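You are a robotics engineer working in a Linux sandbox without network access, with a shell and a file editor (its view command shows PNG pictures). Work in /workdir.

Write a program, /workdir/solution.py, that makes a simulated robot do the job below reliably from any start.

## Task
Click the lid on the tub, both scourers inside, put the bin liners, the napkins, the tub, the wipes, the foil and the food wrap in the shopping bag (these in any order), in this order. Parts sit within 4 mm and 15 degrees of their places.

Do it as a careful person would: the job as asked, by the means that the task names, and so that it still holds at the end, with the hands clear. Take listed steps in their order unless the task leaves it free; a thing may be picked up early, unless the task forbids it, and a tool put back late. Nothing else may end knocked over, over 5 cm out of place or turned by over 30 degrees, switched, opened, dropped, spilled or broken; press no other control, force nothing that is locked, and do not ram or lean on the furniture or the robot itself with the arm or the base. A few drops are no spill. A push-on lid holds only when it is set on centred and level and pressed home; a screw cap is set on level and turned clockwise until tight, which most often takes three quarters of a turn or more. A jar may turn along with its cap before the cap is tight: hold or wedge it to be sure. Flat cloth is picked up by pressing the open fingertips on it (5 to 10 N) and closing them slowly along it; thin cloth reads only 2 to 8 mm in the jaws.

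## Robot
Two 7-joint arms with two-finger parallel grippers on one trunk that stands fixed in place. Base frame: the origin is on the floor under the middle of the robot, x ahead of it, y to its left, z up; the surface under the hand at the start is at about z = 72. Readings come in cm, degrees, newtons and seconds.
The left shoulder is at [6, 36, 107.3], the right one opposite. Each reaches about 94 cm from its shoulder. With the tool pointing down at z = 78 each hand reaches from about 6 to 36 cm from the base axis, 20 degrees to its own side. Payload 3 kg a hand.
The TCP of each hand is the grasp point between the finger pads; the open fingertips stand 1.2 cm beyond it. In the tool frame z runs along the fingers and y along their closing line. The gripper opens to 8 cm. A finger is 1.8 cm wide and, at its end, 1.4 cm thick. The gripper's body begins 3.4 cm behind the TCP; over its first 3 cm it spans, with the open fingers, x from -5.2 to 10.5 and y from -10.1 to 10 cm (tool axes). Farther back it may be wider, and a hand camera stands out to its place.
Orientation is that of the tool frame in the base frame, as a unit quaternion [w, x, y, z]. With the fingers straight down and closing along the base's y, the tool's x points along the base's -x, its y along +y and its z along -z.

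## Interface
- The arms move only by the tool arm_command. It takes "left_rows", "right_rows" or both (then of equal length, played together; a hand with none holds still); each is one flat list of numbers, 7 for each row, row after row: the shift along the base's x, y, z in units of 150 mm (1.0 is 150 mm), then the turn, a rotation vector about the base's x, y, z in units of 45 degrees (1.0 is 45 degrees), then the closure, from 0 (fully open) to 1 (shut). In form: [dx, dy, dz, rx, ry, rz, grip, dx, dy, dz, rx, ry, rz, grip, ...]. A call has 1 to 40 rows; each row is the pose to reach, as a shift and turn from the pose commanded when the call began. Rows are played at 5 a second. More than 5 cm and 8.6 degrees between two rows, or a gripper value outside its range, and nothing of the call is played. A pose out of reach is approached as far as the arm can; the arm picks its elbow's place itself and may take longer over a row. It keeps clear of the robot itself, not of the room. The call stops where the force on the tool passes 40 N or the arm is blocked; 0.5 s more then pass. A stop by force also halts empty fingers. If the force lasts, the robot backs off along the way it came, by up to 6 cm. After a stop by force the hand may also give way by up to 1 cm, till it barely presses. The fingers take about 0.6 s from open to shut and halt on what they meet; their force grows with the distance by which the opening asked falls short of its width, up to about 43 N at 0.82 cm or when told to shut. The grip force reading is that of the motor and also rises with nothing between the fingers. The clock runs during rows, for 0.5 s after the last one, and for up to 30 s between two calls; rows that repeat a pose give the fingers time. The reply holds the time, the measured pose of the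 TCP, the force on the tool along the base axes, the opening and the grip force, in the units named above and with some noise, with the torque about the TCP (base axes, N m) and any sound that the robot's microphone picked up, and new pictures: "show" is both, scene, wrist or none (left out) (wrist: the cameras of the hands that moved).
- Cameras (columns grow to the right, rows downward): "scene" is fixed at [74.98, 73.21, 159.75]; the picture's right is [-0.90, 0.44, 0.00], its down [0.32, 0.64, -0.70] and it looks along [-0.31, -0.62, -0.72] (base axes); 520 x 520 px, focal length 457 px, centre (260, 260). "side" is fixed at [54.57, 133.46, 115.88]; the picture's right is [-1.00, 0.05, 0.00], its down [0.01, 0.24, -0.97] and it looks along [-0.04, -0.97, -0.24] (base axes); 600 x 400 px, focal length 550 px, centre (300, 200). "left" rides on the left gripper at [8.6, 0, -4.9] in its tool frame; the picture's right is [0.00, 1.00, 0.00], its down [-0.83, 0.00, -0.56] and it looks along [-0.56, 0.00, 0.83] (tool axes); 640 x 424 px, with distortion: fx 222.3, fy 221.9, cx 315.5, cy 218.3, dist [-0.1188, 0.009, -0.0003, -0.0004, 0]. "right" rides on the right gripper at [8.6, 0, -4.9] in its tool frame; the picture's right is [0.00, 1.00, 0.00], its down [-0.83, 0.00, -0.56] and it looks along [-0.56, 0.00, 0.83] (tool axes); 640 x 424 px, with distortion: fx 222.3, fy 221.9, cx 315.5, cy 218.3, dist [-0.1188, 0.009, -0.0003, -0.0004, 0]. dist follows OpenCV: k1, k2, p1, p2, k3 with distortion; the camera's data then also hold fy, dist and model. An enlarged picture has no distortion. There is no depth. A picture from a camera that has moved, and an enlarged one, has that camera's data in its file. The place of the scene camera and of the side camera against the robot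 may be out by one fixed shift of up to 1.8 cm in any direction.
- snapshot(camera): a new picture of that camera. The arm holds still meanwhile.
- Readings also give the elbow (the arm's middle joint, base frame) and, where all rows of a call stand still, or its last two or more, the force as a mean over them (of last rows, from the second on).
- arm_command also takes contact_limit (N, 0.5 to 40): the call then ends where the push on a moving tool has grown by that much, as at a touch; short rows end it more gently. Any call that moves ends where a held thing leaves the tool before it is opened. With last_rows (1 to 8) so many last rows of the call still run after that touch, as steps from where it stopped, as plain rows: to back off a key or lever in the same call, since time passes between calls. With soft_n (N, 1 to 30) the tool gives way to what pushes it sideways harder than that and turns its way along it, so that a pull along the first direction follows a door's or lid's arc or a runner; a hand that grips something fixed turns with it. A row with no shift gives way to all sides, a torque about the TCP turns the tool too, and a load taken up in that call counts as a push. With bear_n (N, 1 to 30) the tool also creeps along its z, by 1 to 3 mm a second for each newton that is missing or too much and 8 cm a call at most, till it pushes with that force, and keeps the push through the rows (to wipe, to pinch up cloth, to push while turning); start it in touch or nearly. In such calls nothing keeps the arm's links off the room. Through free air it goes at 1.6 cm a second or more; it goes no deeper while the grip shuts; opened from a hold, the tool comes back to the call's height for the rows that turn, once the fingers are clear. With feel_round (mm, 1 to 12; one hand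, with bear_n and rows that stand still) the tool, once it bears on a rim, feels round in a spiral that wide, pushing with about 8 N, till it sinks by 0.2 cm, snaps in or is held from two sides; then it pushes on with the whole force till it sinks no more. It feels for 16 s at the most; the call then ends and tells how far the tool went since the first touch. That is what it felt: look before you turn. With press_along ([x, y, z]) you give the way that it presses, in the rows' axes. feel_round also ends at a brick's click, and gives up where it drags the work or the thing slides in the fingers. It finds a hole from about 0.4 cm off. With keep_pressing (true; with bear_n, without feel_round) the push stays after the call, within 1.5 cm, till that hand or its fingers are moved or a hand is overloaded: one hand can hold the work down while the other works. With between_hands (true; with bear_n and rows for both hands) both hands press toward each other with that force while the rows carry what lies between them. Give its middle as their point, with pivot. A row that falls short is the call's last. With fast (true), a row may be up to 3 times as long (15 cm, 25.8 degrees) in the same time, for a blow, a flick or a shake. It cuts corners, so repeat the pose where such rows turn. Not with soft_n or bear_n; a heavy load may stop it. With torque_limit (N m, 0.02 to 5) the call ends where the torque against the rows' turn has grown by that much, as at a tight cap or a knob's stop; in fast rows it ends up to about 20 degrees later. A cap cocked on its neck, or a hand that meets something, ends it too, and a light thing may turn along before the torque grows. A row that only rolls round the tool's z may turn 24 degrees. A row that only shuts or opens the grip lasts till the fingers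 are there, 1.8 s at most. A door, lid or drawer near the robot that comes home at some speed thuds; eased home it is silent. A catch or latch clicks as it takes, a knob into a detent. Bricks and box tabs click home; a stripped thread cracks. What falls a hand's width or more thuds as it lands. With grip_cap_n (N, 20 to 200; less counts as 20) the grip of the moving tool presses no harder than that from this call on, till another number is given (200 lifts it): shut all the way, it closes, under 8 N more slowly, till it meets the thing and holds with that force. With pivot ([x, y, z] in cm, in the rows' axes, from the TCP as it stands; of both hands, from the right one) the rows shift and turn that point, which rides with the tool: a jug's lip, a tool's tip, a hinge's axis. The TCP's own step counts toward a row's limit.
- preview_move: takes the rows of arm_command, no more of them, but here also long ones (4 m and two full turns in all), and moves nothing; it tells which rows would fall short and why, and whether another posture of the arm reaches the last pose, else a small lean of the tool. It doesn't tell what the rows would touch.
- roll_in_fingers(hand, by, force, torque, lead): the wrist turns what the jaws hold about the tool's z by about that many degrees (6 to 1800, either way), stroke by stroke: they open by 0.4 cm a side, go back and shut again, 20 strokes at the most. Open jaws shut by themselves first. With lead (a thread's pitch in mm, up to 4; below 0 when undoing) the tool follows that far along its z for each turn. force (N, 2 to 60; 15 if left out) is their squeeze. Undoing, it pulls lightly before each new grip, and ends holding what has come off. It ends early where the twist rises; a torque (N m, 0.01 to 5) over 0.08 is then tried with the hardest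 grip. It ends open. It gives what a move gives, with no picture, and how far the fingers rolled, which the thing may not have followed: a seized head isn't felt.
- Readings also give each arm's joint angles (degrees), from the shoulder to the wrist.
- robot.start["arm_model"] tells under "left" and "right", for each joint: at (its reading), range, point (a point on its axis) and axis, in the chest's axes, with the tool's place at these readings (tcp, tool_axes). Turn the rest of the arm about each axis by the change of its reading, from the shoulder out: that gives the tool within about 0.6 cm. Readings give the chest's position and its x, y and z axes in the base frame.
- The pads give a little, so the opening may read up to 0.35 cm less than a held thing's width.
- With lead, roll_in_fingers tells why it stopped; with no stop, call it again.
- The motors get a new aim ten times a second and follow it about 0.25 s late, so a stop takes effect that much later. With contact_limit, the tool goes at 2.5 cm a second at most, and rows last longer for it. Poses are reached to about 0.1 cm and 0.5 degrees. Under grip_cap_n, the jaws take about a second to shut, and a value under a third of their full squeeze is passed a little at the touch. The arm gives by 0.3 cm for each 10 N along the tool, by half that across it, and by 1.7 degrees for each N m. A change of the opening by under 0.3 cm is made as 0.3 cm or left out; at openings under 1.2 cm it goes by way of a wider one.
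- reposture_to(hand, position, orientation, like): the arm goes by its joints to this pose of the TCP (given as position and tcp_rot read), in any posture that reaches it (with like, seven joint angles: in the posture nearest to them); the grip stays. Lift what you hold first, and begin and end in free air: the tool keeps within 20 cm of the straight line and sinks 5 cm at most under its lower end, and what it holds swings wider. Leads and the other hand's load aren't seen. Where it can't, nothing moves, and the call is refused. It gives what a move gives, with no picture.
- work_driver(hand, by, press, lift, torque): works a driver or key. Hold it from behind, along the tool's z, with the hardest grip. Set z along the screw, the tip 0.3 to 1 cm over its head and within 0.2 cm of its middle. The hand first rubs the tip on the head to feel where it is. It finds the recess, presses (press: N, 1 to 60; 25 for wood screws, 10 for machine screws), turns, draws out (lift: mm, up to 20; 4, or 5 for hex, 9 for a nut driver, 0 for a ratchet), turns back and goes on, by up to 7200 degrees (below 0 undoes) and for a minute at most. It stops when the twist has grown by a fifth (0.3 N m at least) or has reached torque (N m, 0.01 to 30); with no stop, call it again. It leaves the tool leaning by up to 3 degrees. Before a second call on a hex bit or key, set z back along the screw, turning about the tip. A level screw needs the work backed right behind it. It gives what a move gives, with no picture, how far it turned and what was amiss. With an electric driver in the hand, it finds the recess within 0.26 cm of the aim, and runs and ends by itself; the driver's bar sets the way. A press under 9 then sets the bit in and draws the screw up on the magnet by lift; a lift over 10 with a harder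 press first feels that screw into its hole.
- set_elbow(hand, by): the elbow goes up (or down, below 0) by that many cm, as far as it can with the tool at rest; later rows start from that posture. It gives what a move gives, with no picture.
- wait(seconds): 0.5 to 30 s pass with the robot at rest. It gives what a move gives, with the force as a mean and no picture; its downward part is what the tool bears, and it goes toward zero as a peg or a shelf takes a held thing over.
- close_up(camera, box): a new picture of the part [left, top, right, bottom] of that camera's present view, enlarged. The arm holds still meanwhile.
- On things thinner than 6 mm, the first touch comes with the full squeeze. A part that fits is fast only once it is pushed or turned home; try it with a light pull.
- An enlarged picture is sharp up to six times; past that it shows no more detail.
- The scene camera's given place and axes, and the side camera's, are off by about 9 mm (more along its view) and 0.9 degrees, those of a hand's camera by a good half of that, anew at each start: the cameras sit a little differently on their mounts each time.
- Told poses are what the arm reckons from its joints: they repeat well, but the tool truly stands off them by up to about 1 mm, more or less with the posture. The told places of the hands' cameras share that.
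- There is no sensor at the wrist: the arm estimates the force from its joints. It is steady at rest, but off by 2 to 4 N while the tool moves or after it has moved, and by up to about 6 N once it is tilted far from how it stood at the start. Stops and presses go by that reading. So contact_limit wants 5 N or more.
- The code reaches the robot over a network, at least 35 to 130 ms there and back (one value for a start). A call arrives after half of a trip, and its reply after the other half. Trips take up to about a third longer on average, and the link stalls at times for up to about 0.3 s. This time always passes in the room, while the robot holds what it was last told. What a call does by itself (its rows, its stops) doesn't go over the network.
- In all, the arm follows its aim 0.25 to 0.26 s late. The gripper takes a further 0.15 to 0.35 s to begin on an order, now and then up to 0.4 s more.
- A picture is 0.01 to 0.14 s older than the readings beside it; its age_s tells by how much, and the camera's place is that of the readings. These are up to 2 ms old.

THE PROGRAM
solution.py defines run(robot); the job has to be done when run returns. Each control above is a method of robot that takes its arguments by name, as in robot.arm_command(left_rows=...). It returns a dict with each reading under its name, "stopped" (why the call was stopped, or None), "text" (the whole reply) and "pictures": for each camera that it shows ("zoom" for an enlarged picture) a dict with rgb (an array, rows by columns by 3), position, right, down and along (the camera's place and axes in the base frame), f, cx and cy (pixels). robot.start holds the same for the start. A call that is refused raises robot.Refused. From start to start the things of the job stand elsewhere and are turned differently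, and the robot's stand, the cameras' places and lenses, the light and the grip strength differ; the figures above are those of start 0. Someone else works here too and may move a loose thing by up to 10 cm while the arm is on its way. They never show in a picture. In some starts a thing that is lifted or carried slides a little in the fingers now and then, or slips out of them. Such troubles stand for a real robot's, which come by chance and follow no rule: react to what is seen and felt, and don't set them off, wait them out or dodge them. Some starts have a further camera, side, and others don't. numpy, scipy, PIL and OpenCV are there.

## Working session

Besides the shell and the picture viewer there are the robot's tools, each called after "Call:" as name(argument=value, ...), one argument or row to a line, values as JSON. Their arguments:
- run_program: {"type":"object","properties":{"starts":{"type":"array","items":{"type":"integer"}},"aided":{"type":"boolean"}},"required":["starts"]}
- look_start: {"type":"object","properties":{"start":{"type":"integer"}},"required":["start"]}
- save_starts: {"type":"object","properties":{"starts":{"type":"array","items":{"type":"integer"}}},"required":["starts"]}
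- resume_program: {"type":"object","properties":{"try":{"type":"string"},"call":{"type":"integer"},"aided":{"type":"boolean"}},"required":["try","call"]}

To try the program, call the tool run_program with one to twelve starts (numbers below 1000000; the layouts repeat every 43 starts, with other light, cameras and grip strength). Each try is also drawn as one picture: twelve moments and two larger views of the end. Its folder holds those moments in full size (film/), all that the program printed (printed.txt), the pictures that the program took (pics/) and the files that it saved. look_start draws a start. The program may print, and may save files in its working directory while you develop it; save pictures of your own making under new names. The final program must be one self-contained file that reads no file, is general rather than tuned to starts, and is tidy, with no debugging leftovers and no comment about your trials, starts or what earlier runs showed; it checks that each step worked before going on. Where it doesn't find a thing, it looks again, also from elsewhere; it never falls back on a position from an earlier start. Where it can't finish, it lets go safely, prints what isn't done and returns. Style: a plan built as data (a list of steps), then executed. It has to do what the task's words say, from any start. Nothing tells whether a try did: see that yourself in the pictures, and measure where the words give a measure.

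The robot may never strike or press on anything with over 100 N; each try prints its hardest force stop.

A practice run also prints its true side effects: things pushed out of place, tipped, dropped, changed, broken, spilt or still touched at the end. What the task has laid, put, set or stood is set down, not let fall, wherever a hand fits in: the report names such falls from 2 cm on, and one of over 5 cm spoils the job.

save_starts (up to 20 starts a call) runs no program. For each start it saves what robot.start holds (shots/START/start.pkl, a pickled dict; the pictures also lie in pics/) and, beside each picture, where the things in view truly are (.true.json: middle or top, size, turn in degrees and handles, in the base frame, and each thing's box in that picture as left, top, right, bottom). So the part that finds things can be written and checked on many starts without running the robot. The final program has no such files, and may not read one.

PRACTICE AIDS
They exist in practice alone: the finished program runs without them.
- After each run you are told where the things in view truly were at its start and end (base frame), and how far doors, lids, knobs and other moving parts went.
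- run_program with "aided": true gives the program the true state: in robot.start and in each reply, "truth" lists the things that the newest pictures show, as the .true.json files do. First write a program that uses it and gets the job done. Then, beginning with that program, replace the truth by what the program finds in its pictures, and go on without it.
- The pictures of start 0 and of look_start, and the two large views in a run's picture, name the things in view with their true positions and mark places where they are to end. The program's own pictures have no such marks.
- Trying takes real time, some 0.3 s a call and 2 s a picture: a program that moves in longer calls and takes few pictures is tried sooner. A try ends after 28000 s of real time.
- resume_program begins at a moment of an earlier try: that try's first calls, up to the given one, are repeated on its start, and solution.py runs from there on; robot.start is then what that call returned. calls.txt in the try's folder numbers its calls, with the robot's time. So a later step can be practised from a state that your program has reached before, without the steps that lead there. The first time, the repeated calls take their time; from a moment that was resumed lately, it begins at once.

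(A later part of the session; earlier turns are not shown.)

View /tmp/a.png

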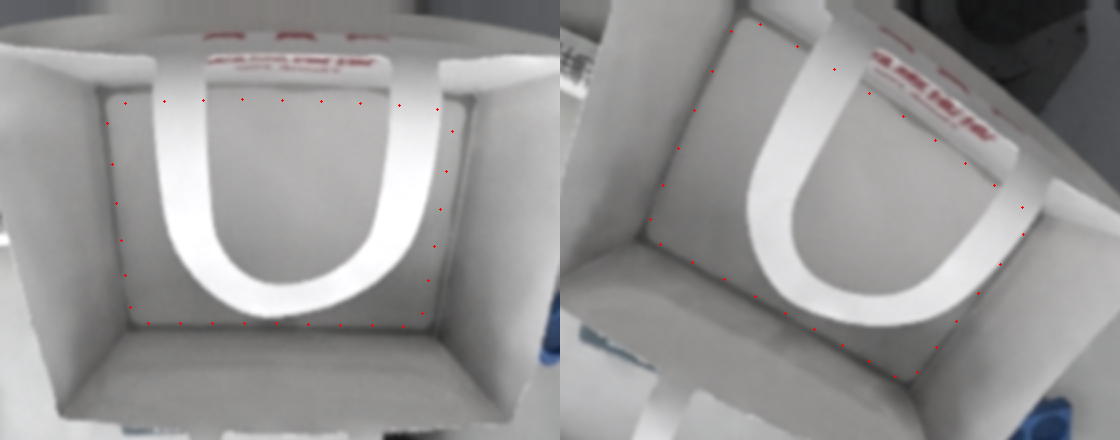

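```bash
cd /workdir; ls; ls dev; wc -l src/*; cat src/e_eyes.py
```

```text
dev
pics
runs
shots
solution.py
src
start0
aided_eyes.py
base0.py
build.sh
cam.py
cases.py
chaos.py
dbg.py
ds.py
e1.py
e2.py
e3.py
e4.py
e5.py
e6.py
e7.py
ed.py
eye.py
fallback_047.py
fallback_061.py
feas.py
last.py
lg.sh
m.py
mc.py
mock.py
mocksum.sh
mont.py
pack.py
pack2.py
resume.py
shots.py
trace.py
truths.py
vis.py
x1.py
x2.py
x3.py
x4.py
x5.py
x6.py
x7.py
xa.sh
xv.sh
  217 src/a_geometry.py
  157 src/b_world.py
  411 src/c_planner.py
  167 src/d_arms.py
  542 src/e_eyes.py
  463 src/f_job.py
 1957 total


# --------------------------------------------------------------------------- seeing

# Hue, its tolerance and the least saturation of each product colour.
COLOURS = {'blue': (219, 14, 0.3), 'pale blue': (222, 22, 0.09), 'amber': (46, 7, 0.35), 'yellow': (56, 9, 0.25),
           'lime': (92, 22, 0.25), 'green': (146, 22, 0.16), 'teal': (192, 16, 0.13)}
CAMERA_AXIS = unit(vec(-0.56, 0.0, 0.83))
STRONG_MATCH, GOOD_MATCH, POOR_MATCH = 0.78, 0.58, 0.4
SHAPE_SLACK = 0.3       # how far a real outline may stray from its model


def ramp(values, low, high):
    return np.clip((values - low) / (high - low), 0, 1)


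def camera_roll(degrees):
    return Rotation.from_rotvec(degrees * CAMERA_AXIS, degrees=True).as_matrix()


class View:
    """One picture of a hand camera: its geometry, and maps of the cues that tell things apart.

    The mounting is how the camera sits off its told place: a shift in the tool's frame, and a roll.
    """

    def __init__(self, picture, pose, mounting=(0.0, 0.0, 0.0, 0.0)):
        self.pose = pose
        turn = pose.axes @ camera_roll(mounting[3]) @ pose.axes.T
        self.eye = picture['position'] + pose.axes @ mounting[:3]
        self.axes = np.array([picture['right'], picture['down'], picture['along']]) @ turn.T
        self.lens = np.array([[picture['f'], 0, picture['cx']], [0, picture['fy'], picture['cy']], [0, 0, 1]])
        self.distortion = np.asarray(picture['dist'], float)
        rgb = cv2.GaussianBlur(picture['rgb'].astype(np.float32), (0, 0), 0.8) + 4
        sample = rgb[:2 * len(rgb) // 3:4, ::4].reshape(-1, 3)
        sample = sample[sample.sum(1) >= np.percentile(sample.sum(1), 40)]
        cast = np.median(sample / sample.mean(1, keepdims=True), axis=0)
        self.rgb = rgb / (cast * np.median(sample.mean(1)))
        self.hsv = cv2.cvtColor(self.rgb, cv2.COLOR_RGB2HSV)
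        self.light = np.log(self.rgb.mean(2))
        self.cues = {'dark': -self.light, **dict.fromkeys(('light', 'edge', 'crease'), 3 * self.light)}

    def cue(self, name):
        if name not in self.cues:
            hue, saturation = self.hsv[..., 0], self.hsv[..., 1]
            if name == 'black':
                cue = ramp(-self.light, 0.5, 1.3) * (1 - ramp(saturation, 0.15, 0.3))
            elif name == 'steel':
                grain = np.abs(self.light - cv2.GaussianBlur(self.light, (0, 0), 2.0))
                grain = cv2.morphologyEx(grain, cv2.MORPH_CLOSE, np.ones((3, 3)))
                cue = ramp(cv2.medianBlur(grain, 5), 0.02, 0.08) * (1 - ramp(saturation, 0.15, 0.3))
            else:
                middle, tolerance, least = COLOURS[name]
                off = np.abs(nearest_turn(hue - middle, 0))
                cue = (1 - ramp(off, 0.6 * tolerance, 1.4 * tolerance)) * ramp(saturation, 0.4 * least, 1.6 * least)
            self.cues[name] = cue.astype(np.float32)
        return self.cues[name]

    def sample(self, cue, pixels):
        return cv2.remap(self.cue(cue), pixels.astype(np.float32), None, cv2.INTER_LINEAR,
                         borderMode=cv2.BORDER_REPLICATE)

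    def project(self, points):
        ahead = (points - self.eye) @ self.axes.T
        flat = ahead[:, :2] / np.maximum(ahead[:, 2:], 0.1)
        spread = (flat ** 2).sum(1, keepdims=True)
        flat = flat * (1 + self.distortion[0] * spread + self.distortion[1] * spread ** 2)
        return flat * self.lens.diagonal()[:2] + self.lens[:2, 2]

    def on_level(self, pixels, z):
        """Where the rays through the pixels meet that height; far off for those that do not."""
        flat = cv2.undistortPoints(np.reshape(pixels, (-1, 1, 2)).astype(float), self.lens, self.distortion)[:, 0]
        rays = np.column_stack([flat, np.ones(len(flat))]) @ self.axes
        return self.eye + rays * (z - self.eye[2]) / np.minimum(rays[:, 2:], -0.01)

    def in_frame(self, pixels):
        return ((pixels > 3) & (pixels < np.subtract(self.light.shape[::-1], 4))).all(1)

    def outline(self, corners, number):
        """Points along the outline of a convex shape as this camera sees it, and their tangents."""
        rays = corners - self.eye
        ahead = unit((rays / np.linalg.norm(rays, axis=1, keepdims=True)).mean(0))
        right = unit(np.cross(self.axes[1], ahead))
        flat = rays @ np.transpose([right, np.cross(ahead, right)]) / np.maximum(rays @ ahead, 0.01)[:, None]
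        ring = corners[cv2.convexHull(flat.astype(np.float32), returnPoints=False)[:, 0]]
        sides = np.roll(ring, -1, axis=0) - ring
        lengths = np.linalg.norm(sides, axis=1)
        along = (np.arange(number) + 0.5) * lengths.sum() / number
        side = np.searchsorted(lengths.cumsum(), along)
        tangents = sides[side] / lengths[side, None]
        return ring[side] + tangents * (along - (lengths.cumsum() - lengths)[side])[:, None], tangents

    def steps(self, cue, pixels, normals, offsets):
        """How well the cue steps down going outwards, at half-pixel offsets along each normal."""
        def beside(by):
            return self.sample(cue, pixels[:, None] + (offsets + by)[:, None] * normals[:, None])

        step = beside(-1.5) - beside(1.5)
        if cue == 'crease':
            step = np.minimum(beside(-3.5), beside(3.5) + 0.1) - beside(0.0)
        step = np.abs(step) if cue == 'edge' else np.maximum(step, 0)
        return 1.3 * step / (step + 0.35)


@dataclass
class Match:
    values: np.ndarray = None
    score: float = 0.0      # how much of the outlines in sight the picture bears out
    weakest: float = 0.0    # the score of the part that fits worst
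    seen: float = 0.0       # how much is in sight of the part that is most hidden
    solid: Solid = None

    @property
    def merit(self):
        return (self.score + self.weakest) / 2 * min(1.0, 0.55 + 0.55 * self.seen)

    @property
    def is_sure(self):
        return self.merit > GOOD_MATCH and self.solid.doubt < UNCHECKED

    def merged(self, known, period=180):
        """The place that the match and what was known give together, unless the thing has moved."""
        if known is None:
            return self.solid
        solid = replace(self.solid, yaw=nearest_turn(self.solid.yaw, known.yaw, period))
        shift, turn = known.centre - solid.centre, known.yaw - solid.yaw
        moved = np.linalg.norm(shift) + np.radians(abs(turn)) * abs(solid.size[0] - solid.size[1]) / 2
        if moved > 2 * (solid.doubt + known.doubt):
            return solid
        share = 1 / (1 + (known.doubt / solid.doubt) ** 4)
        return replace(solid, centre=solid.centre + share * shift, yaw=solid.yaw + share * turn,
                       doubt=min(solid.doubt, known.doubt), proof=max(solid.proof, known.proof))


@lru_cache(maxsize=None)
def lattice(dimensions):
    return np.array(sorted(product(range(-4, 5), repeat=dimensions), key=np.linalg.norm), float)


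def match(view, parts, place, values, spans, in_sight, rounds=4):
    """Search ever more finely for the values that lay the parts' outlines on the picture.

    Each part is a cue and the corners of a convex shape; place(values) gives their turn and shift.
    """
    values, strides, found = np.array(values, float), np.array(spans, float) / 4, None
    start, trials = values, lattice(len(values))
    for _ in range(rounds):
        turn, shift = place(values)
        points, tangents = (np.vstack(rows) for rows in zip(*(view.outline(corners @ turn.T + shift, 60)
                                                              for _, corners in parts)))
        pixels = view.project(points)
        shown = view.in_frame(pixels) & in_sight(points)
        if shown.mean() < 0.15:
            return Match(values)
        points, pixels, part = points[shown], pixels[shown], np.flatnonzero(shown) // 60
        normals = (view.project(points + 0.01 * tangents[shown]) - pixels) @ [[0, -1], [1, 0]]
        normals /= np.linalg.norm(normals, axis=1, keepdims=True) + 1e-9
        own = (points - shift) @ turn
        moves = np.array([5 * ((view.project(own @ moved.T + to) - pixels) * normals).sum(1)
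                          for moved, to in map(place, values + np.diag(strides) / 5)])
        reach = int(min(8 * np.abs(moves).sum(0).max() + 2, 200))
        offsets = np.arange(-reach, reach + 1) / 2
        steps = np.vstack([view.steps(parts[i][0], pixels[part == i], normals[part == i], offsets)
                           for i in np.unique(part)])
        slack = max(1.5 * np.linalg.norm(moves, axis=0).mean(),
                    SHAPE_SLACK * view.lens[0, 0] / np.linalg.norm(points - view.eye, axis=1).mean())
        hill = -(np.arange(-int(2 * slack), int(2 * slack) + 1)[None] / (2 * slack)) ** 2
        steps = ndimage.grey_dilation(steps, structure=0.8 * hill, mode='nearest')
        index = np.clip(np.rint(2 * trials @ moves).astype(int) + reach, 0, 2 * reach)
        support = steps[np.arange(len(steps)), index]
        tried = values + trials * strides
        best = (support.mean(1) - 0.01 * (((tried - start) / spans) ** 2).sum(1)).argmax()
        values, support = tried[best], support[best]
        scores = [support[part == i].mean() for i in np.unique(part) if (part == i).sum() >= 12]
        found = Match(values, support.mean(), min(scores, default=0.0), shown.reshape(-1, 60).mean(1).min())
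        strides = strides / 2.6
    return found


def slab(length, width, heights, radius=0.0, shift=0.0):
    """Corners of a block with rounded upright edges."""
    arc = [radius * (heading(angle)[:2] - 1) + [length / 2, width / 2] for angle in (0, 30, 60, 90)]
    corners = [(shift + a * x, b * y, z) for (x, y), a, b, z in product(arc, (1, -1), (1, -1), heights)]
    return np.unique(corners, axis=0)


def drum(start, end, radius):
    return np.array([(x, *(radius * heading(angle)[:2])) for x in (start, end) for angle in range(0, 360, 15)])


def ball(radius, height):
    levels = np.linspace(-height / 2, height / 2, 9)
    return np.vstack([drum(z, z, np.sqrt(radius ** 2 - z ** 2))[::2, ::-1] for z in levels])


TUB = np.vstack([slab(10.6, 5.6, (-1.05, 0.45), 0.8), slab(10.1, 5.2, (1.05,), 0.8)])
SCOURER = [('steel', ball(2.25, 3.4)), ('edge', ball(1.9, 3.4))]
LINERS = np.vstack([drum(-4.2, 4.2, 2.2), drum(-3.9, 3.9, 2.5)])
NAPKINS = slab(10.7, 5.3, (-1.9, 1.9), 0.3)
# The outlines by which each thing is known, about its middle; the first is the one searched for.
LOOKS = {
    'tub': [('blue', TUB)],
    'lid': [('amber', slab(4.9, 2.2, (1.45,)))],
    'closed tub': [('amber', slab(4.9, 2.2, (2.2,))), ('pale blue', TUB - 1.15 * UP)],
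    'first scourer': SCOURER,
    'second scourer': SCOURER,
    'bin liners': [('black', LINERS), ('edge', LINERS)],
    'napkins': [('teal', NAPKINS), ('edge', NAPKINS)],
    'wipes': [('lime', np.vstack([slab(12.5, 5.7, (0.0,)), slab(8.8, 5.0, (-1.4, 1.4))]))],
    'foil': [('green', slab(4.9, 4.0, (2.1,), shift=8.25)), ('edge', slab(21.4, 4.2, (2.1,)))],
    'food wrap': [('yellow', drum(3.0, 10.3, 2.1)), ('edge', drum(-10.3, 10.3, 2.1))],
}
MARKED = ('lid', 'foil', 'food wrap')       # things whose first outline is a mark on their top
BAG_LOOK = [('light', slab(19.9, 30.1, (-8.9,))), ('crease', slab(20.6, 30.8, (-8.9,)))]
HANDLE_LOOK = [('light', np.array([(-2.3 + 7.1 * x, 7.2 * y, 7.9 - 3.0 * x)
                                   for x, y, _ in map(heading, range(-90, 91, 15))]))]
TABLE_LOOK = [('light', slab(*TABLE.size[:2], (0.0,)))]
PADS = [('dark', np.array(list(product((0.87,), side * vec(4.0, 4.9), (-0.5, 0.94))))) for side in (1, -1)]


def best_of(matches):
    return max(matches, key=lambda found: found.merit, default=Match())


class Sight:
    """What one picture shows of the world."""

    def __init__(self, view, world, opening, load):
        self.view, self.world = view, world
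        self.hand = [Solid(vec(0, 0, -7.0), 0.0, vec(4.4, 20.4, 7.2))]
        self.hand += [Solid(vec(0, side * (opening / 2 + out), z), 0.0, vec(2.2, width, height))
                      for side in (1, -1) for out, width, z, height in ((0.7, 1.8, 0.1, 2.6), (1.8, 2.0, -2.3, 2.6))]
        self.held = [replace(load.grip.held(load.solid, view.pose), size=load.solid.size + 0.8)] if load else []

    def past_hand(self, points):
        pose = self.view.pose
        eye, points = ((part - pose.at) @ pose.axes for part in (self.view.eye, points))
        return ~np.any([box.hides(eye, points) for box in self.hand], axis=0)

    def past_bag(self, points):
        bag, eye = self.world.bag, self.view.eye
        if bag is None:
            return True
        at_rim = points + (eye - points) * ((bag.top - points[:, 2]) / (eye[2] - points[:, 2]))[:, None]
        through_top = (np.abs(bag.inner(at_rim)[:, :2]) < bag.size[:2] / 2 - 0.7).all(1) & (eye[2] > bag.top)
        return np.where(bag.distance(points) < 0.2, through_top, ~bag.hides(eye, points, 0.3))

    def past_things(self, *ignored):
        """A test of which points nothing hides, but for the things named."""
        world = self.world
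        solids = self.held + [solid for solid in world.others(*ignored) if solid.doubt < LOST]
        solids += [world.from_bag(solid) for name, solid in world.packed.items() if name not in ignored]

        def in_sight(points):
            shown = self.past_hand(points) & ('bag' in ignored or self.past_bag(points))
            for solid in solids:
                shown &= ~solid.hides(self.view.eye, points, -0.2)
            return shown
        return in_sight

    def fit(self, parts, solid, span, in_sight, rounds=4, turn=10.0, pivot=0.0):
        """Shift and turn a level solid, about a point along it, till its outlines match."""
        def place(values):
            return about(2, values[2]), vec(*values[:2], solid.centre[2]) - pivot * heading(values[2])

        found = match(self.view, parts, place, [*solid.outer([pivot, 0, 0])[:2], solid.yaw], (span, span, turn),
                      in_sight, rounds)
        centre = place(found.values)[1]
        away = self.view.eye - centre
        doubt = (0.05 + 0.006 * (away @ away) / max(away[2], 1.0)) / max(found.seen, 0.1) ** 2
        found.solid = replace(solid, centre=centre, yaw=found.values[2], doubt=doubt, proof=found.merit)
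        return found

    def best_fit(self, parts, guesses, span, in_sight, turn=10.0, pivot=0.0):
        rough = sorted((self.fit(parts, guess, span, in_sight, 1, turn, pivot) for guess in guesses),
                       key=lambda found: -found.merit)
        return best_of(self.fit(parts, found.solid, span / 2, in_sight, 4, turn, pivot) for found in rough[:4])

    def table(self):
        guesses = [TABLE.at(x, y, 0.0) for x in range(40, 91, 10) for y in range(-40, 41, 10)]
        return self.best_fit(TABLE_LOOK, guesses, 6.0, self.past_hand, turn=4.0)

    def bag(self):
        """Match the bag's floor, which shows from above the opening and keeps its shape."""
        known, eye, in_sight = self.world.bag, self.view.eye, self.past_things('bag')
        if eye[2] < TRAVEL_Z or known and (np.abs(known.inner(eye)[:2]) > known.size[:2] / 2 + 4).any():
            return Match()
        found = self.fit(BAG_LOOK, known, 1.5, in_sight, turn=3.0) if known else Match()
        if found.merit < GOOD_MATCH:
            guesses = [BAG.at(*eye[:2] + (x, y), self.world.table.yaw + turn)
                       for x, y, turn in product(range(-12, 13, 4), range(-16, 17, 4), (0, 14, -14))]
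            found = self.best_fit(BAG_LOOK, guesses, 2.6, in_sight, turn=8.0)
        if found.merit < GOOD_MATCH + 0.06:
            return Match()
        from_high = eye[2] > found.solid.top + 20 and found.seen > 0.85
        return replace(found, solid=replace(found.solid, doubt=0.3 if from_high else 0.9))

    def drooping_handles(self):
        """The handles whose bows lie over the opening; None unless seen from high above it."""
        def droops(bag):
            return self.fit(HANDLE_LOOK, bag, 1.2, lambda points: bag.inner(points)[:, 0] > -0.8, 2, 4.0).score > 0.78

        bag, eye = self.world.bag, self.view.eye
        if eye[2] < bag.top + 20 or (np.abs(bag.inner(eye)[:2]) > bag.size[:2] / 2 + 2).any():
            return None
        return [side for side, turn in ((1, 0), (-1, 180)) if droops(replace(bag, yaw=bag.yaw + turn))]

    def slides(self, load):
        """The shifts of the held thing along its length that agree with the colour mark on its top."""
        cue, corners = LOOKS[load.name][0]
        solid = load.grip.held(load.solid, self.view.pose)
        half, flanks = solid.size[0] / 2, min(corners[:, 1].max(), 1.6) * np.outer((-1, 1), (0.5, 0.7, 0.9))
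        places = load.grip.along + np.arange(-10.0, 10.0, 0.1)
        points = solid.outer([(x, y, solid.rise(y)) for x, y in product(places, flanks.ravel())])
        pixels = self.view.project(points)
        shown = (self.view.in_frame(pixels) & self.past_hand(points)).reshape(len(places), -1).all(1)
        colour = self.view.sample(cue, pixels[None]).reshape(len(places), *flanks.shape)
        marked = colour[shown].max(2).min(1) > 0.4
        shifts = load.grip.along + np.arange(0.5 - half, half - 0.5, 0.1)
        on_thing = load.facing * (places[shown] - shifts[:, None])
        expected = (corners[:, 0].min() < on_thing) & (on_thing < corners[:, 0].max())
        errors = ((expected != marked) * np.where(np.abs(on_thing) < half, 0.1, 0.03)).sum(1)
        return shifts[errors < min(errors.min() + 0.25, 1.5)]

    def clear_view(self, name, on_wall=False):
        ignored = ('tub', *SCOURERS) if name in SCOURERS else ('tub', name) if name == 'closed tub' else (name,)
        return self.past_things('bag', *ignored) if on_wall else self.past_things(*ignored)

    def would_show(self, name, solid):
        """Whether the thing could not be missed, were it there."""
        eye, points = self.view.eye, solid.surface()
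        shown = self.view.in_frame(self.view.project(points)) & self.clear_view(name)(points)
        for handle in self.world.handles():
            shown &= ~handle.hides(eye, points) | (handle.distance(eye) < 0)
        away = eye - solid.centre
        return shown.mean() > 0.8 and away @ away < 65 * away[2]

    def track(self, name, solid, span=1.5):
        """Match the thing near where it should be."""
        in_sight = self.clear_view(name, name in self.world.loose and self.world.is_on_wall(solid))
        fits = [self.fit(LOOKS[name], replace(solid, yaw=solid.yaw + flip), span, in_sight)
                for flip in range(0, KINDS[name].period, 180)]
        if name == 'closed tub' and fits[0].merit < STRONG_MATCH:
            # A lid that is still loose may lie askew, so the tub and the lid's label are matched apart.
            label, tub = (self.fit([part], solid, span, in_sight) for part in LOOKS[name])
            fits.append(replace(tub, weakest=min(label.score, tub.score)))
        return best_of(fits)

    def search(self, name, bottom, is_possible, on_wall=False):
        """Match the thing, lying at that height, wherever its colour shows."""
        cue, corners = LOOKS[name][0]
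        pivot, kind, in_sight = corners[:, 0].mean(), KINDS[name], self.clear_view(name, on_wall)
        mask = cv2.morphologyEx((self.view.cue(cue) > 0.5).astype(np.uint8), cv2.MORPH_OPEN, np.ones((3, 3)))
        pixels = 2 * np.argwhere(mask[::2, ::2])[:, ::-1]
        if len(pixels) < 4:
            return Match()
        spots = self.view.on_level(pixels, bottom + kind.size[2] / 2 + corners[:, 2].mean())
        spots = spots[(self.world.table.distance(spots * [1, 1, 0] + TABLE_Z * UP) < 0.5) & in_sight(spots)]
        _, cell, counts = np.unique(spots[:, :2] // 3.0, axis=0, return_inverse=True, return_counts=True)
        yaws = (0,) if name in SCOURERS else range(0, kind.period, 20)
        shifts = (0.0, -2.8, 2.8) if name == 'bin liners' else (pivot,)
        guesses = []
        for index in np.argsort(-counts)[:24 if name in SCOURERS else 12]:
            middle = spots[cell.ravel() == index].mean(0)
            guesses += [kind.at(*(middle - shift * heading(yaw))[:2], yaw, bottom)
                        for yaw, shift in product(yaws, shifts)]
        found = self.best_fit(LOOKS[name], filter(is_possible, guesses), 2.4, in_sight, 12.0, pivot)
        return found if found.solid and is_possible(found.solid) else Match()


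class Eyes:
    """Keeps the world up to date from the hand cameras' pictures."""

    def __init__(self, robot, world, arms):
        self.robot, self.world, self.arms = robot, world, arms
        self.mountings = {hand: [] for hand in SHOULDERS}

    def calibrate(self, hand, picture):
        """Find how the camera sits on its mount from where the open finger pads show."""
        view = View(picture, self.arms.pose[hand])

        def place(mounting):
            back, axes = camera_roll(-mounting[3]), view.pose.axes
            return axes @ back, view.pose.at + axes @ (CAMERA_AT - back @ (CAMERA_AT + mounting[:3]))

        found = best_of(match(view, PADS, place, (x, y, 0, 0), (0.7, 0.7, 1.3, 1.2), lambda points: True, 5)
                        for x, y in product((-0.8, 0, 0.8), repeat=2))
        if found.score > 0.72:
            self.mountings[hand].append(found.values)

    def look(self, hand, load=None, picture=None):
        """The sight from that hand's camera."""
        opening = self.arms.width(hand)
        picture = picture or self.robot.snapshot(camera=hand)['pictures'][hand]
        if opening > MAX_OPENING - 0.1 and len(self.mountings[hand]) < 5:
            self.calibrate(hand, picture)
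        view = View(picture, self.arms.pose[hand], np.median(self.mountings[hand] or [np.zeros(4)], axis=0))
        return Sight(view, self.world, opening, load)

    def has_moved(self, hand, name):
        known = self.world.loose[name]
        found = self.look(hand).track(name, known)
        return found.merit < POOR_MATCH or found.is_sure and np.linalg.norm(found.solid.centre - known.centre) > 0.9

    def observe(self, hand, load=None, picture=None):
        """Learn from a picture of that hand's camera; returns where the camera was."""
        world, sight = self.world, self.look(hand, load, picture)
        if world.table is None:
            found = sight.table()
            world.table = found.solid if found.merit > GOOD_MATCH else None
        if world.table:
            self.update_bag(sight)
        if load and load.name in MARKED:
            self.update_grip(sight, load)
        if world.bag:
            self.update_things(sight, load and load.name)
        return sight.view.eye

    def update_bag(self, sight):
        world, found = self.world, sight.bag()
        if found.is_sure:
            world.bag = found.merged(world.bag)
        if world.bag and world.drooping is None:
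            world.drooping = sight.drooping_handles()

    def update_grip(self, sight, load):
        shifts = sight.slides(load)
        if len(shifts) and np.abs(shifts).min() > 0.8:
            load.grip = replace(load.grip, along=load.grip.along - np.median(shifts))

    def update_things(self, sight, held):
        world = self.world
        if world.is_lost('lid') and 'tub' in world.loose and len(world.seated) == len(SCOURERS):
            self.check_for_lid_on_tub(sight)
        names = [name for name in world.unbagged() if name != held]
        for name in sorted(names, key=lambda name: -KINDS[name].size[0]):
            if name not in SCOURERS:
                self.update_loose(sight, name)
        if world.is_lost('closed tub'):
            self.check_for_bare_tub(sight)
        self.update_scourers(sight, [name for name in SCOURERS if name != held])
        for name, solid in list(world.loose.items()):
            if world.knows(name) and solid.bottom < TABLE_Z + 1 and not self.has_room(name, solid, solid.proof):
                world.lose(name, solid)
        for name in list(world.packed):
            self.update_packed(sight, name)

    def has_room(self, name, solid, proof):
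        """Whether the thing could lie there. One thing can pass for part of another, so the
        better proof counts; scourers, which print resembles, give way to all else."""
        world, axis = self.world, solid.outer(np.outer((-0.5, 0, 0.5), (solid.size[0] - solid.size[1], 0, 0)))
        rivals = [other for other in world.others(name, *SCOURERS * (name not in SCOURERS))
                  if other.doubt < LOST and (name in SCOURERS or other.proof >= proof)]
        return (world.on_table(solid, -2.0) and all(other.distance(axis).min() > 0.8 for other in rivals)
                and (world.bag.distance(axis).min() > 0.8 or proof >= STRONG_MATCH and world.is_on_wall(solid)))

    def search_table(self, sight, name):
        def is_on_tub(solid):
            return world.loose['tub'].distance(solid.centre) < 2.0 and all(
                world.pocket(end).distance(solid.centre) > 1.0 for end in world.seated.values())

        def has_room(solid):
            return self.has_room(name, solid, min(solid.proof, STRONG_MATCH))

        world = self.world
        found = sight.search(name, TABLE_Z, has_room)
        if name in SCOURERS and world.knows('tub') and not world.knows(name) and not found.is_sure:
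            found = sight.search(name, world.loose['tub'].top - 0.5, is_on_tub)
        if world.is_lost(name) and found.merit < STRONG_MATCH:
            found = best_of([found, sight.search(name, TABLE_Z, has_room, on_wall=True)])
        return found

    def search_bag(self, sight, name):
        def is_inside(solid):
            return self.world.room_in_bag(solid.surface(50.0)) > -1.5

        if self.world.bag.distance(sight.view.eye * [1, 1, 0] + TABLE_Z * UP) > 2:
            return Match()
        layers = {round(solid.top) for solid in self.world.contents()} | {TABLE_Z + BAG_FLOOR}
        return best_of(sight.search(name, bottom, is_inside) for bottom in layers)

    def update_loose(self, sight, name):
        world = self.world
        known = world.loose[name] if world.knows(name) else None
        found = sight.track(name, known) if known else Match()
        unproven = not known or known.proof < STRONG_MATCH
        if found.merit < STRONG_MATCH and (unproven or np.linalg.norm(sight.view.eye - known.centre) < 60):
            elsewhere = self.search_table(sight, name)
            if elsewhere.is_sure and elsewhere.merit > found.merit + 0.05 and (
                    not known or elsewhere.merit > known.proof + 0.1
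                    or np.linalg.norm(elsewhere.solid.centre - known.centre) < 12):
                found = elsewhere
        if found.is_sure:
            world.loose[name] = found.merged(known, KINDS[name].period)
        elif known and found.merit < POOR_MATCH and sight.would_show(name, known):
            world.loose[name] = replace(known, doubt=LOST)
        elif world.is_lost(name) and name in SLOTS:
            found = self.search_bag(sight, name)
            if found.is_sure and found.seen > 0.85:
                del world.loose[name]
                world.pack(name, found.solid)

    def check_for_lid_on_tub(self, sight):
        tub = self.world.loose['tub']
        if sight.track('closed tub', KINDS['closed tub'].at(*tub.centre[:2], tub.yaw)).is_sure:
            self.world.cover()

    def check_for_bare_tub(self, sight):
        found = self.search_table(sight, 'tub')
        if found.is_sure and found.merit > STRONG_MATCH:
            self.world.uncover()
            self.world.loose['tub'] = found.solid
            self.update_loose(sight, 'lid')

    def update_scourers(self, sight, names):
        """Note which pockets of the open tub are filled, and follow the scourers that are in none."""
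        world = self.world
        for end in (1, -1) if world.knows('tub') else ():
            pocket = world.pocket(end)
            found = sight.track(SCOURERS[0], pocket, 1.2)
            doubt, off = found.solid.doubt, np.linalg.norm(found.solid.centre - pocket.centre)
            sitter = next((name for name in world.seated if world.seated[name] == end), None)
            missing = [name for name in names if name in world.loose
                       and (not world.knows(name) or pocket.distance(world.loose[name].centre) < 0)]
            if sitter and doubt < 0.25 and (found.merit < 0.47 or found.merit > 0.7 and off > 1.0):
                del world.seated[sitter]
                world.lose(sitter, pocket)
            elif missing and not sitter and doubt < 0.3 and found.merit > 0.5 and off < 0.4 + 2 * doubt:
                del world.loose[missing[0]]
                world.seated[missing[0]] = end
        for name in names:
            if name not in world.seated:
                self.update_loose(sight, name)

    def update_packed(self, sight, name):
        world = self.world
        known = world.from_bag(world.packed[name])
        found = sight.track(name, known, 2.0)
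        if not found.is_sure and known.doubt >= UNCHECKED:
            found = self.search_bag(sight, name)
        if found.is_sure:
            world.pack(name, found.merged(known))
```

```bash
cd /workdir; cat src/f_job.py; cat /tmp/bagv.py
```

```text
# --------------------------------------------------------------------------- the job

TRIES = 5
LID_LEAD = 0.35


@dataclass
class Load:
    """The thing in the working hand."""
    name: str
    solid: Solid
    grip: Grip
    facing: float = 1.0     # -1 where its heading is opposite to the hand's


class Job:
    def __init__(self, robot):
        self.robot = robot
        self.world = World()
        self.arms = Arms(robot)
        self.planner = Planner(self.world, self.arms)
        self.eyes = Eyes(robot, self.world, self.arms)
        self.load = None
        self.round = 0      # how often the present step has been tried before

    # ---- getting about and finding things

    def approach(self, choose):
        """Go to the way that choose(last choice) gives, looking and choosing anew until it holds."""
        arms, way = self.arms, None
        for _ in range(8):
            last, way = way, choose(way)
            if way is None:
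                return None
            hand, here = way.hand, arms.pose[way.hand]
            looked, in_bag = last and last.hand == hand, way.goal and way.goal.in_bag
            if looked and not in_bag and here.is_near(last.hover, 1.0, 5) and way.end.is_near(last.end, 1.0, 5):
                way = replace(way, high=last.high, hover=last.hover)
            lookout = way.high if in_bag else way.hover
            if looked and here.is_near(lookout, 2.0, 10):
                arms.go(hand, lookout)
                arms.way = way
                return way
            if looked and here.is_near(way.high, 6.0, 20):
                arms.go(hand, way.high, lookout)
                arms.way = way
            elif (hand == arms.working and arms.way and lookout is way.hover
                  and self.planner.is_clear(hand, here, way.hover, self.load)):
                arms.go(hand, way.hover)
                arms.way = way
            else:
                arms.travel(hand, way.high)
                if not self.load:
                    arms.open(hand, MAX_OPENING)
            self.eyes.observe(hand, self.load)
        raise Setback('the place keeps changing')

    def look_round(self, targets, height, is_enough, slant=0.45):
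        """Look down at one point after another, each time from a new side, till it is enough."""
        cameras = []
        for target in targets:
            if is_enough():
                break
            self.arms.leave()
            view = self.planner.viewpoint(target, height, slant, cameras)
            if view:
                self.arms.travel(*view)
                cameras.append(self.eyes.observe(view[0]))
        return is_enough()

    def find(self, name):
        """Where the thing lies; one that has been lost is looked for, first where it was."""
        world = self.world
        if not world.knows(name) and not self.load:
            targets = [world.table.outer([x, y, 0]) for y, x in product((32, -32, 48, -48, 0), (-14, 14))]
            if name in world.loose:
                last = world.loose[name].centre * [1, 1, 0] + TABLE_Z * UP
                targets = [last] * 3 + sorted(targets, key=lambda target: np.linalg.norm(target - last))
            height, slant = ((38, 0.45), (30, 0.15), (45, 0.6))[self.round % 3]
            self.look_round(targets, height, lambda: world.knows(name) or name not in world.unbagged(), slant)
        if world.knows(name):
            return world.loose[name]
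        if name in SLOTS and world.is_lost(name) and world.bag.distance(world.loose[name].centre) < -1:
            world.pack(name, world.rested_in_bag(replace(world.loose.pop(name), doubt=UNCHECKED), 1.0)[0])
            raise Setback(f'no sign of the {name}, lost over the bag, on the table: counted as in the bag')
        raise Setback(f'no sign of the {name} on the table')

    def look_into_bag(self, is_enough):
        return self.look_round([self.world.bag.centre] * 3, 45, is_enough, slant=0.15)

    # ---- taking and setting down

    def take(self, name, goals, limit=np.inf):
        """Take the thing in a grip that also serves one of the goals(); False if there is none."""
        def choose(last):
            self.find(name)
            return self.planner.transfer(name, goals(), limit, last)

        way = self.approach(choose)
        if way is None:
            return False
        self.descend(way, name)
        if not self.arms.clasp(way.hand, KINDS[name]):
            raise Setback(f'the fingers missed the {name}', name)
        self.world.drooping = None
        solid = self.world.loose.pop(name)
        self.load = Load(name, solid, way.grip.carrying(solid), np.sign(heading(solid.yaw) @ heading(way.end.yaw)))
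        self.arms.play(way.hand, [way.end.raised(0.7), way.end.towards(way.near, 0.55), way.near])
        self.check_load()
        self.arms.go(way.hand, way.hover, step=2.0)
        return True

    def descend(self, way, name):
        """Lower the open fingers round the thing, with a last look from just over it."""
        self.arms.open(way.hand, way.opening)
        self.arms.go(way.hand, way.near, step=2.5)
        if self.round == 0 and self.eyes.has_moved(way.hand, name):
            raise Setback(f'the place of the {name} has changed', name)
        if self.arms.feel(way.hand, way.end) > 0.35:
            raise Setback(f'the fingers met something over the {name}', name)

    def check_load(self):
        if not self.arms.holds(self.arms.working):
            raise Setback(f'the {self.load.name} slipped out')
        if self.load.name == 'closed tub' and not self.is_latched():
            raise Setback('the lid came off')

    def bring(self, goals):
        """Carry the load to just over one of the goals(); returns the way, or None."""
        hand = self.arms.working

        def choose(_):
            self.check_load()
            return self.planner.placement(self.load.name, hand, self.load.grip, goals())

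        way = self.approach(choose)
        if way:
            self.arms.go(hand, way.hover, way.near, way.end.shifted(1.5 * UP), step=2.5)
            self.check_load()
        return way

    def release(self, way, below):
        """Lower the load till it touches or is that far below its place, let go and draw back."""
        self.arms.feel(way.hand, way.end.shifted(-below * UP), step=0.25)
        self.arms.open(way.hand, way.opening)
        self.load = None
        self.arms.go(way.hand, way.near, step=1.5)
        self.arms.go(way.hand, way.hover, step=2.5)

    def set_down(self, goals):
        """Set the load down at one of the goals(); False if the hand can reach none."""
        name = self.load.name
        way = self.bring(goals)
        if way is None:
            return False
        there = replace(way.goal.solid, doubt=UNCHECKED)
        if way.goal.in_bag:
            self.world.pack(name, there)
        else:
            self.world.loose[name] = there
        self.release(way, -0.1 if KINDS[name].tilt else 0.6 if way.goal.in_bag else 0.1)
        if way.goal.in_bag:
            self.arms.leave()
        self.eyes.observe(way.hand)
        return True

    def put_aside(self):
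        load = self.load
        here = load.grip.held(load.solid, self.arms.pose[self.arms.working])
        spots = self.planner.free_spots(load.name, here, tuple(SHOULDERS))
        if not self.set_down(lambda: spots) and not self.set_down(lambda: [Goal(load.solid)]):
            raise Setback(f'there is no free place for the {load.name}')

    def make_handy(self, name, hands):
        """Move the thing to where one of the hands has free access: carry it, or else push it."""
        spots = self.planner.free_spots(name, self.find(name), hands)
        plan = None if self.take(name, lambda: spots, limit=12.0) else self.planner.shove(name)
        if plan is None:
            if not self.load and not self.take(name, lambda: spots):
                raise Setback(f'no hand can get at the {name}', name)
            if not self.set_down(lambda: spots):
                self.put_aside()
            return
        way, push = plan
        self.arms.travel(way.hand, way.high)
        self.arms.open(way.hand, way.opening)
        self.arms.way = way
        self.arms.go(way.hand, way.hover, way.near, step=2.5)
        if self.arms.feel(way.hand, way.end) < 0.8:
            self.arms.feel(way.hand, way.end.shifted(push), step=0.5, force=10)
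            self.world.loose[name] = replace(self.world.loose[name].shifted(push), doubt=UNCHECKED)
            self.arms.go(way.hand, self.arms.pose[way.hand].shifted(6 * UP - 0.5 * unit(push)), step=2.0)
            self.arms.way = None
        self.arms.leave()
        self.eyes.observe(way.hand)

    def fetch(self, name, goals):
        """Get the thing into a hand that can take it to one of the goals()."""
        for _ in range(4):
            if self.take(name, goals, limit=7.0):
                return
            grip = Grip(0.0, self.find(name).size[2] / 2 - KINDS[name].depth, 0.0)
            able = [hand for hand in SHOULDERS
                    if next(self.planner.ways_to_put(name, hand, grip, goals()), None)] or list(SHOULDERS)
            if any(self.planner.is_handy(name, self.find(name), hand) for hand in able):
                break
            self.make_handy(name, able)
        if not self.take(name, goals):
            raise Setback(f'no hand can take the {name} to its place', name)

    def bring_to_tub(self, name, goals):
        """Get the tub into the open, and the thing to just over one of the goals() on it."""
        for _ in range(4):
            tub = self.find('tub')
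            if not any(self.planner.is_handy('tub', tub, hand) for hand in SHOULDERS):
                self.make_handy('tub', tuple(SHOULDERS))
        self.fetch(name, goals)
        way = self.bring(goals)
        if way is None:
            raise Setback('the tub is out of reach')
        return way

    # ---- the steps of the plan

    def survey(self):
        world = self.world
        for hand in SHOULDERS:
            self.eyes.observe(hand, picture=None if self.arms.working else self.robot.start['pictures'][hand])
        if not self.look_round([vec(50, y, TABLE_Z) for y in (0, 25, -25)], 50, lambda: world.table):
            raise Setback('no sign of the table')
        targets = [world.table.outer([x, y, 0]) for x, y in product((-9, 9), (0, 20, -20, 40, -40))]
        if not self.look_round(targets, 45, lambda: world.bag, slant=0.15):
            raise Setback('no sign of the bag')
        self.look_into_bag(lambda: world.bag.doubt < 0.5)
        for side in (-1, 1):
            self.look_round([world.table.outer([0, 33 * side, 0])], 45, lambda: False)

    def is_bag_found(self):
        return self.world.bag

    def find_things(self):
        for name in self.world.unbagged():
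            self.find(name)

    def are_things_found(self):
        return all(name in self.world.loose for name in self.world.unbagged())

    def seat_scourer(self, _):
        def pockets():
            self.find('tub')
            return [Goal(world.pocket(end).shifted(0.5 * UP), beside=('tub',))
                    for end in (1, -1) if end not in world.seated.values()]

        world = self.world
        name = next(name for name in SCOURERS if name not in world.seated)
        way = self.bring_to_tub(name, pockets)
        world.lose(name, way.goal.solid)
        self.release(way, 0.0)
        self.eyes.observe(way.hand)
        self.look_round([way.goal.solid.centre] * 3, 26, lambda: name in world.seated or world.loose[name].doubt < 0.25)

    def are_seated(self, number):
        return len(self.world.seated) >= number

    def set_lid_on(self):
        """Lay the lid on the tub, a little off along it so that a known end sinks over the neck."""
        def seat():
            tub = self.find('tub')
            if not self.are_seated(len(SCOURERS)):
                raise Setback('a scourer is not in its pocket')
            return [Goal(KINDS['lid'].at(*tub.outer([LID_LEAD, 0, 0])[:2], tub.yaw, tub.top), beside=('tub',))]

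        way = self.bring_to_tub('lid', seat)
        self.world.cover()
        self.arms.sounds.clear()
        self.release(way, -0.08)
        self.eyes.observe(way.hand)

    def is_covered(self):
        return self.world.covered

    def over_tub(self, depth):
        """Bring a hand upright over the covered tub; returns its way down to that depth."""
        way = self.approach(lambda _: self.planner.first_followable(
            self.planner.ways_straight_down('closed tub', self.find('closed tub'), SHOULDERS, depth)))
        if way is None:
            raise Setback('the tub is out of reach')
        return way

    def click_lid(self):
        """Work the loose lid home from either end; one that will not go is taken off again."""
        for direction in (-1, 1):
            way = self.over_tub(2.3)
            self.slide_lid(way, direction)
            self.press_lid(way)
            if self.is_latched():
                self.eyes.observe(way.hand)
                return
        way = self.over_tub(0.5)
        self.descend(way, 'closed tub')
        self.arms.clasp(way.hand, KINDS['lid'])
        self.hold_bare_lid()
        self.arms.go(way.hand, way.near, way.hover, step=2.0)
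        raise Setback('the lid does not click')

    def slide_lid(self, way, direction):
        """Centre the lid on the tub between the jaws, then slide it till it drags the tub along."""
        arms, hand, kind, tub = self.arms, way.hand, KINDS['closed tub'], self.world.loose['closed tub']
        self.descend(way, 'closed tub')
        arms.clasp(hand, kind)
        arms.open(hand, 6.3)
        upper = way.end.shifted(1.6 * UP)
        arms.go(hand, upper, step=1.0)
        arms.clasp(hand, kind)
        slide = direction * 0.9 * heading(tub.yaw)
        arms.go(hand, upper.shifted(slide + 0.05 * UP), step=0.25)
        arms.open(hand, 6.6)
        self.world.loose['closed tub'] = replace(tub.shifted(slide), doubt=UNCHECKED)

    def press_lid(self, way):
        arms, hand, tub = self.arms, way.hand, self.world.loose['closed tub']
        top = replace(way.end, at=tub.outer([0, 0, tub.size[2] / 2 + FINGERTIP]))
        arms.go(hand, top.shifted(1.5 * UP), step=1.5)
        arms.open(hand, 3.0)
        arms.go(hand, top.shifted(0.6 * UP), step=0.5)
        for force in (24, 36):
            if not self.is_latched():
                arms.feel(hand, top.shifted(-1.5 * UP), step=0.12, force=force)
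                arms.go(hand, top.shifted(0.9 * UP), step=0.5)
        arms.go(hand, way.hover, step=2.5)
        arms.open(hand, MAX_OPENING)

    def hold_bare_lid(self):
        """Note that the hand has the lid without the tub."""
        self.world.uncover()
        lid = self.world.loose.pop('lid')
        self.load = Load('lid', lid, Grip(0.0, lid.size[2] / 2 - KINDS['lid'].depth, 0.0))

    def is_latched(self):
        return self.world.covered and self.arms.sounds[-1:] == ['snap']

    def look_at_handles(self):
        self.world.drooping = None
        self.look_into_bag(lambda: self.world.drooping is not None)

    def fold_handle_out(self):
        world, arms = self.world, self.arms
        world.bag = replace(world.bag, doubt=UNCHECKED)
        self.look_at_handles()
        if not world.drooping:
            return
        plan = self.planner.handle_arc(world.drooping[0])
        if plan is None:
            raise Setback('no hand reaches the handle')
        hand, (above, pinch, *arc, clear) = plan
        arms.travel(hand, above)
        arms.open(hand, 5.6)
        arms.go(hand, pinch, step=2.5)
        arms.shut(hand)
        arms.play(hand, [pose for a, b in zip([pinch] + arc, arc) for pose in between(a, b, 2.0, 7.0)])
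        arms.open(hand, MAX_OPENING)
        arms.go(hand, clear, step=2.5)
        world.bag = replace(world.bag, doubt=UNCHECKED)
        self.look_at_handles()

    def is_opening_free(self):
        return self.world.drooping == [] or not self.world.loose

    def put_in_bag(self, name):
        def places():
            return self.round < 2 and self.planner.bag_goals(name) or self.planner.bag_goals(name, anywhere=True)

        self.fetch(name, places)
        if not self.set_down(places):
            raise Setback(f'there is no way into the bag for the {name} in this grip')
        self.look_at_handles()
        if not self.look_into_bag(lambda: self.world.packed[name].doubt < UNCHECKED):
            print(f'Set down in the bag, but not to be made out there: the {name}')

    def is_bagged(self, name):
        return name in self.world.packed

    # ---- carrying the plan out

    def recover(self):
        """After a setback: hold nothing, stand clear and see what has happened."""
        arms, world, hand, load = self.arms, self.world, self.arms.working, self.load
        if hand is None:
            return
        if load and (not arms.holds(hand) or load.name == 'closed tub' and not self.is_latched()):
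            world.lose(load.name, load.grip.held(load.solid, arms.pose[hand]))
            self.load = None
            if arms.holds(hand):
                self.hold_bare_lid()
        if self.load:
            self.put_aside()
        arms.open(hand, max(arms.width(hand), arms.way.opening) if arms.way else MAX_OPENING)
        arms.leave()
        arms.open(hand, MAX_OPENING)
        self.eyes.observe(hand)

    def withdraw(self):
        self.arms.leave()
        if self.arms.working:
            self.arms.go(self.arms.working, PARKED[self.arms.working])

    def attempt(self, action, *arguments):
        """Whether the action ran through. Any fault counts as a setback, so that a load is still set down."""
        try:
            action(self, *arguments)
            return True
        except Exception as setback:
            print(f'Setback: {setback}')
            suspect = getattr(setback, 'suspect', None)
            if suspect in self.world.loose:
                self.world.lose(suspect, self.world.loose[suspect])
            return False

    def carry_out(self, plan):
        """Work on the first step that is not done till none is left; returns those not done."""
        def undone():
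            return [step for step in plan if not step.is_done(self, *step.arguments)]

        tries = Counter()
        while True:
            step = next((step for step in undone() if step.vital or tries[step] < TRIES), None)
            if step is None or tries[step] == TRIES:
                return undone()
            self.round = tries[step]
            tries[step] += 1
            if not self.attempt(step.action, *step.arguments):
                if not any(self.attempt(Job.recover) for _ in range(TRIES)):
                    return undone()


@dataclass(frozen=True)
class Step:
    title: str
    action: object
    is_done: object
    arguments: tuple = ()
    vital: bool = True      # whether the later steps have to wait for it


PLAN = [
    Step('find the bag', Job.survey, Job.is_bag_found),
    Step('find the things', Job.find_things, Job.are_things_found, vital=False),
    Step('seat the first scourer', Job.seat_scourer, Job.are_seated, (1,)),
    Step('seat the second scourer', Job.seat_scourer, Job.are_seated, (2,)),
    Step('set the lid on the tub', Job.set_lid_on, Job.is_covered),
    Step('click the lid home', Job.click_lid, Job.is_latched),
    Step('fold the handles out of the way', Job.fold_handle_out, Job.is_opening_free, vital=False),
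    *(Step(f'bag the {name}', Job.put_in_bag, Job.is_bagged, (name,), vital=False) for name in SLOTS),
]


def run(robot):
    job = Job(robot)
    undone = job.carry_out(PLAN)
    job.attempt(Job.withdraw)
    print('Not done: ' + '; '.join(step.title for step in undone) if undone else 'Done.')
NOVIS=1
exec(open('/workdir/dev/vis.py').read())
L=[]
for a in sys.argv[1:]:
    d,k=a.split(':'); s=shot(d,k); v=View(pic(s),Pose(**s['pose']),s['mount']); w=World(); w.table=Solid(**s['table']); S=Sight(v,w,s['width'],None)
    t=[t for t in s['truth'] if t['name']=='shopping bag'][0]['centre']; b=BAG.at(t[0]-.7,t[1],0)
    ins=S.past_things('bag'); m=S.fit(BAG_LOOK,b,1.5,ins,turn=3.0)
    parts=[match(v,[p],lambda x:(about(2,m.solid.yaw),m.solid.centre),[0.],[1.],ins,1).score for p in BAG_LOOK]
    eye=v.eye; g=[BAG.at(*eye[:2] + (x, y), w.table.yaw + turn) for x, y, turn in product(range(-12, 13, 4), range(-16, 17, 4), (0, 14, -14))]
    f=S.best_fit(BAG_LOOK,g,2.6,ins,turn=8.0)
    print(a,f'true-fit merit {m.merit:.2f} score {m.score:.2f} weakest {m.weakest:.2f} seen {m.seen:.2f}',m.solid.centre-b.centre,'search',round(f.merit,2),f.solid.centre-b.centre)
    im=(np.clip(v.rgb*.6,0,1)**.8*255).astype(np.uint8)[...,::-1].copy(); c=v.project(b.centre[None]-[0,0,9])[0]
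    x=cv2.resize(cv2.getRectSubPix(im,(280,220),tuple(c)),(560,440),interpolation=cv2.INTER_CUBIC)
    for _,C in BAG_LOOK[:1]:
        for u in (v.project(v.outline(m.solid.outer(C),30)[0])-c)*2+(280,220): cv2.circle(x,tuple(int(q) for q in u),1,(0,0,255),-1)
    L.append(x)
cv2.imwrite('/tmp/a.png',np.hstack(L))
```

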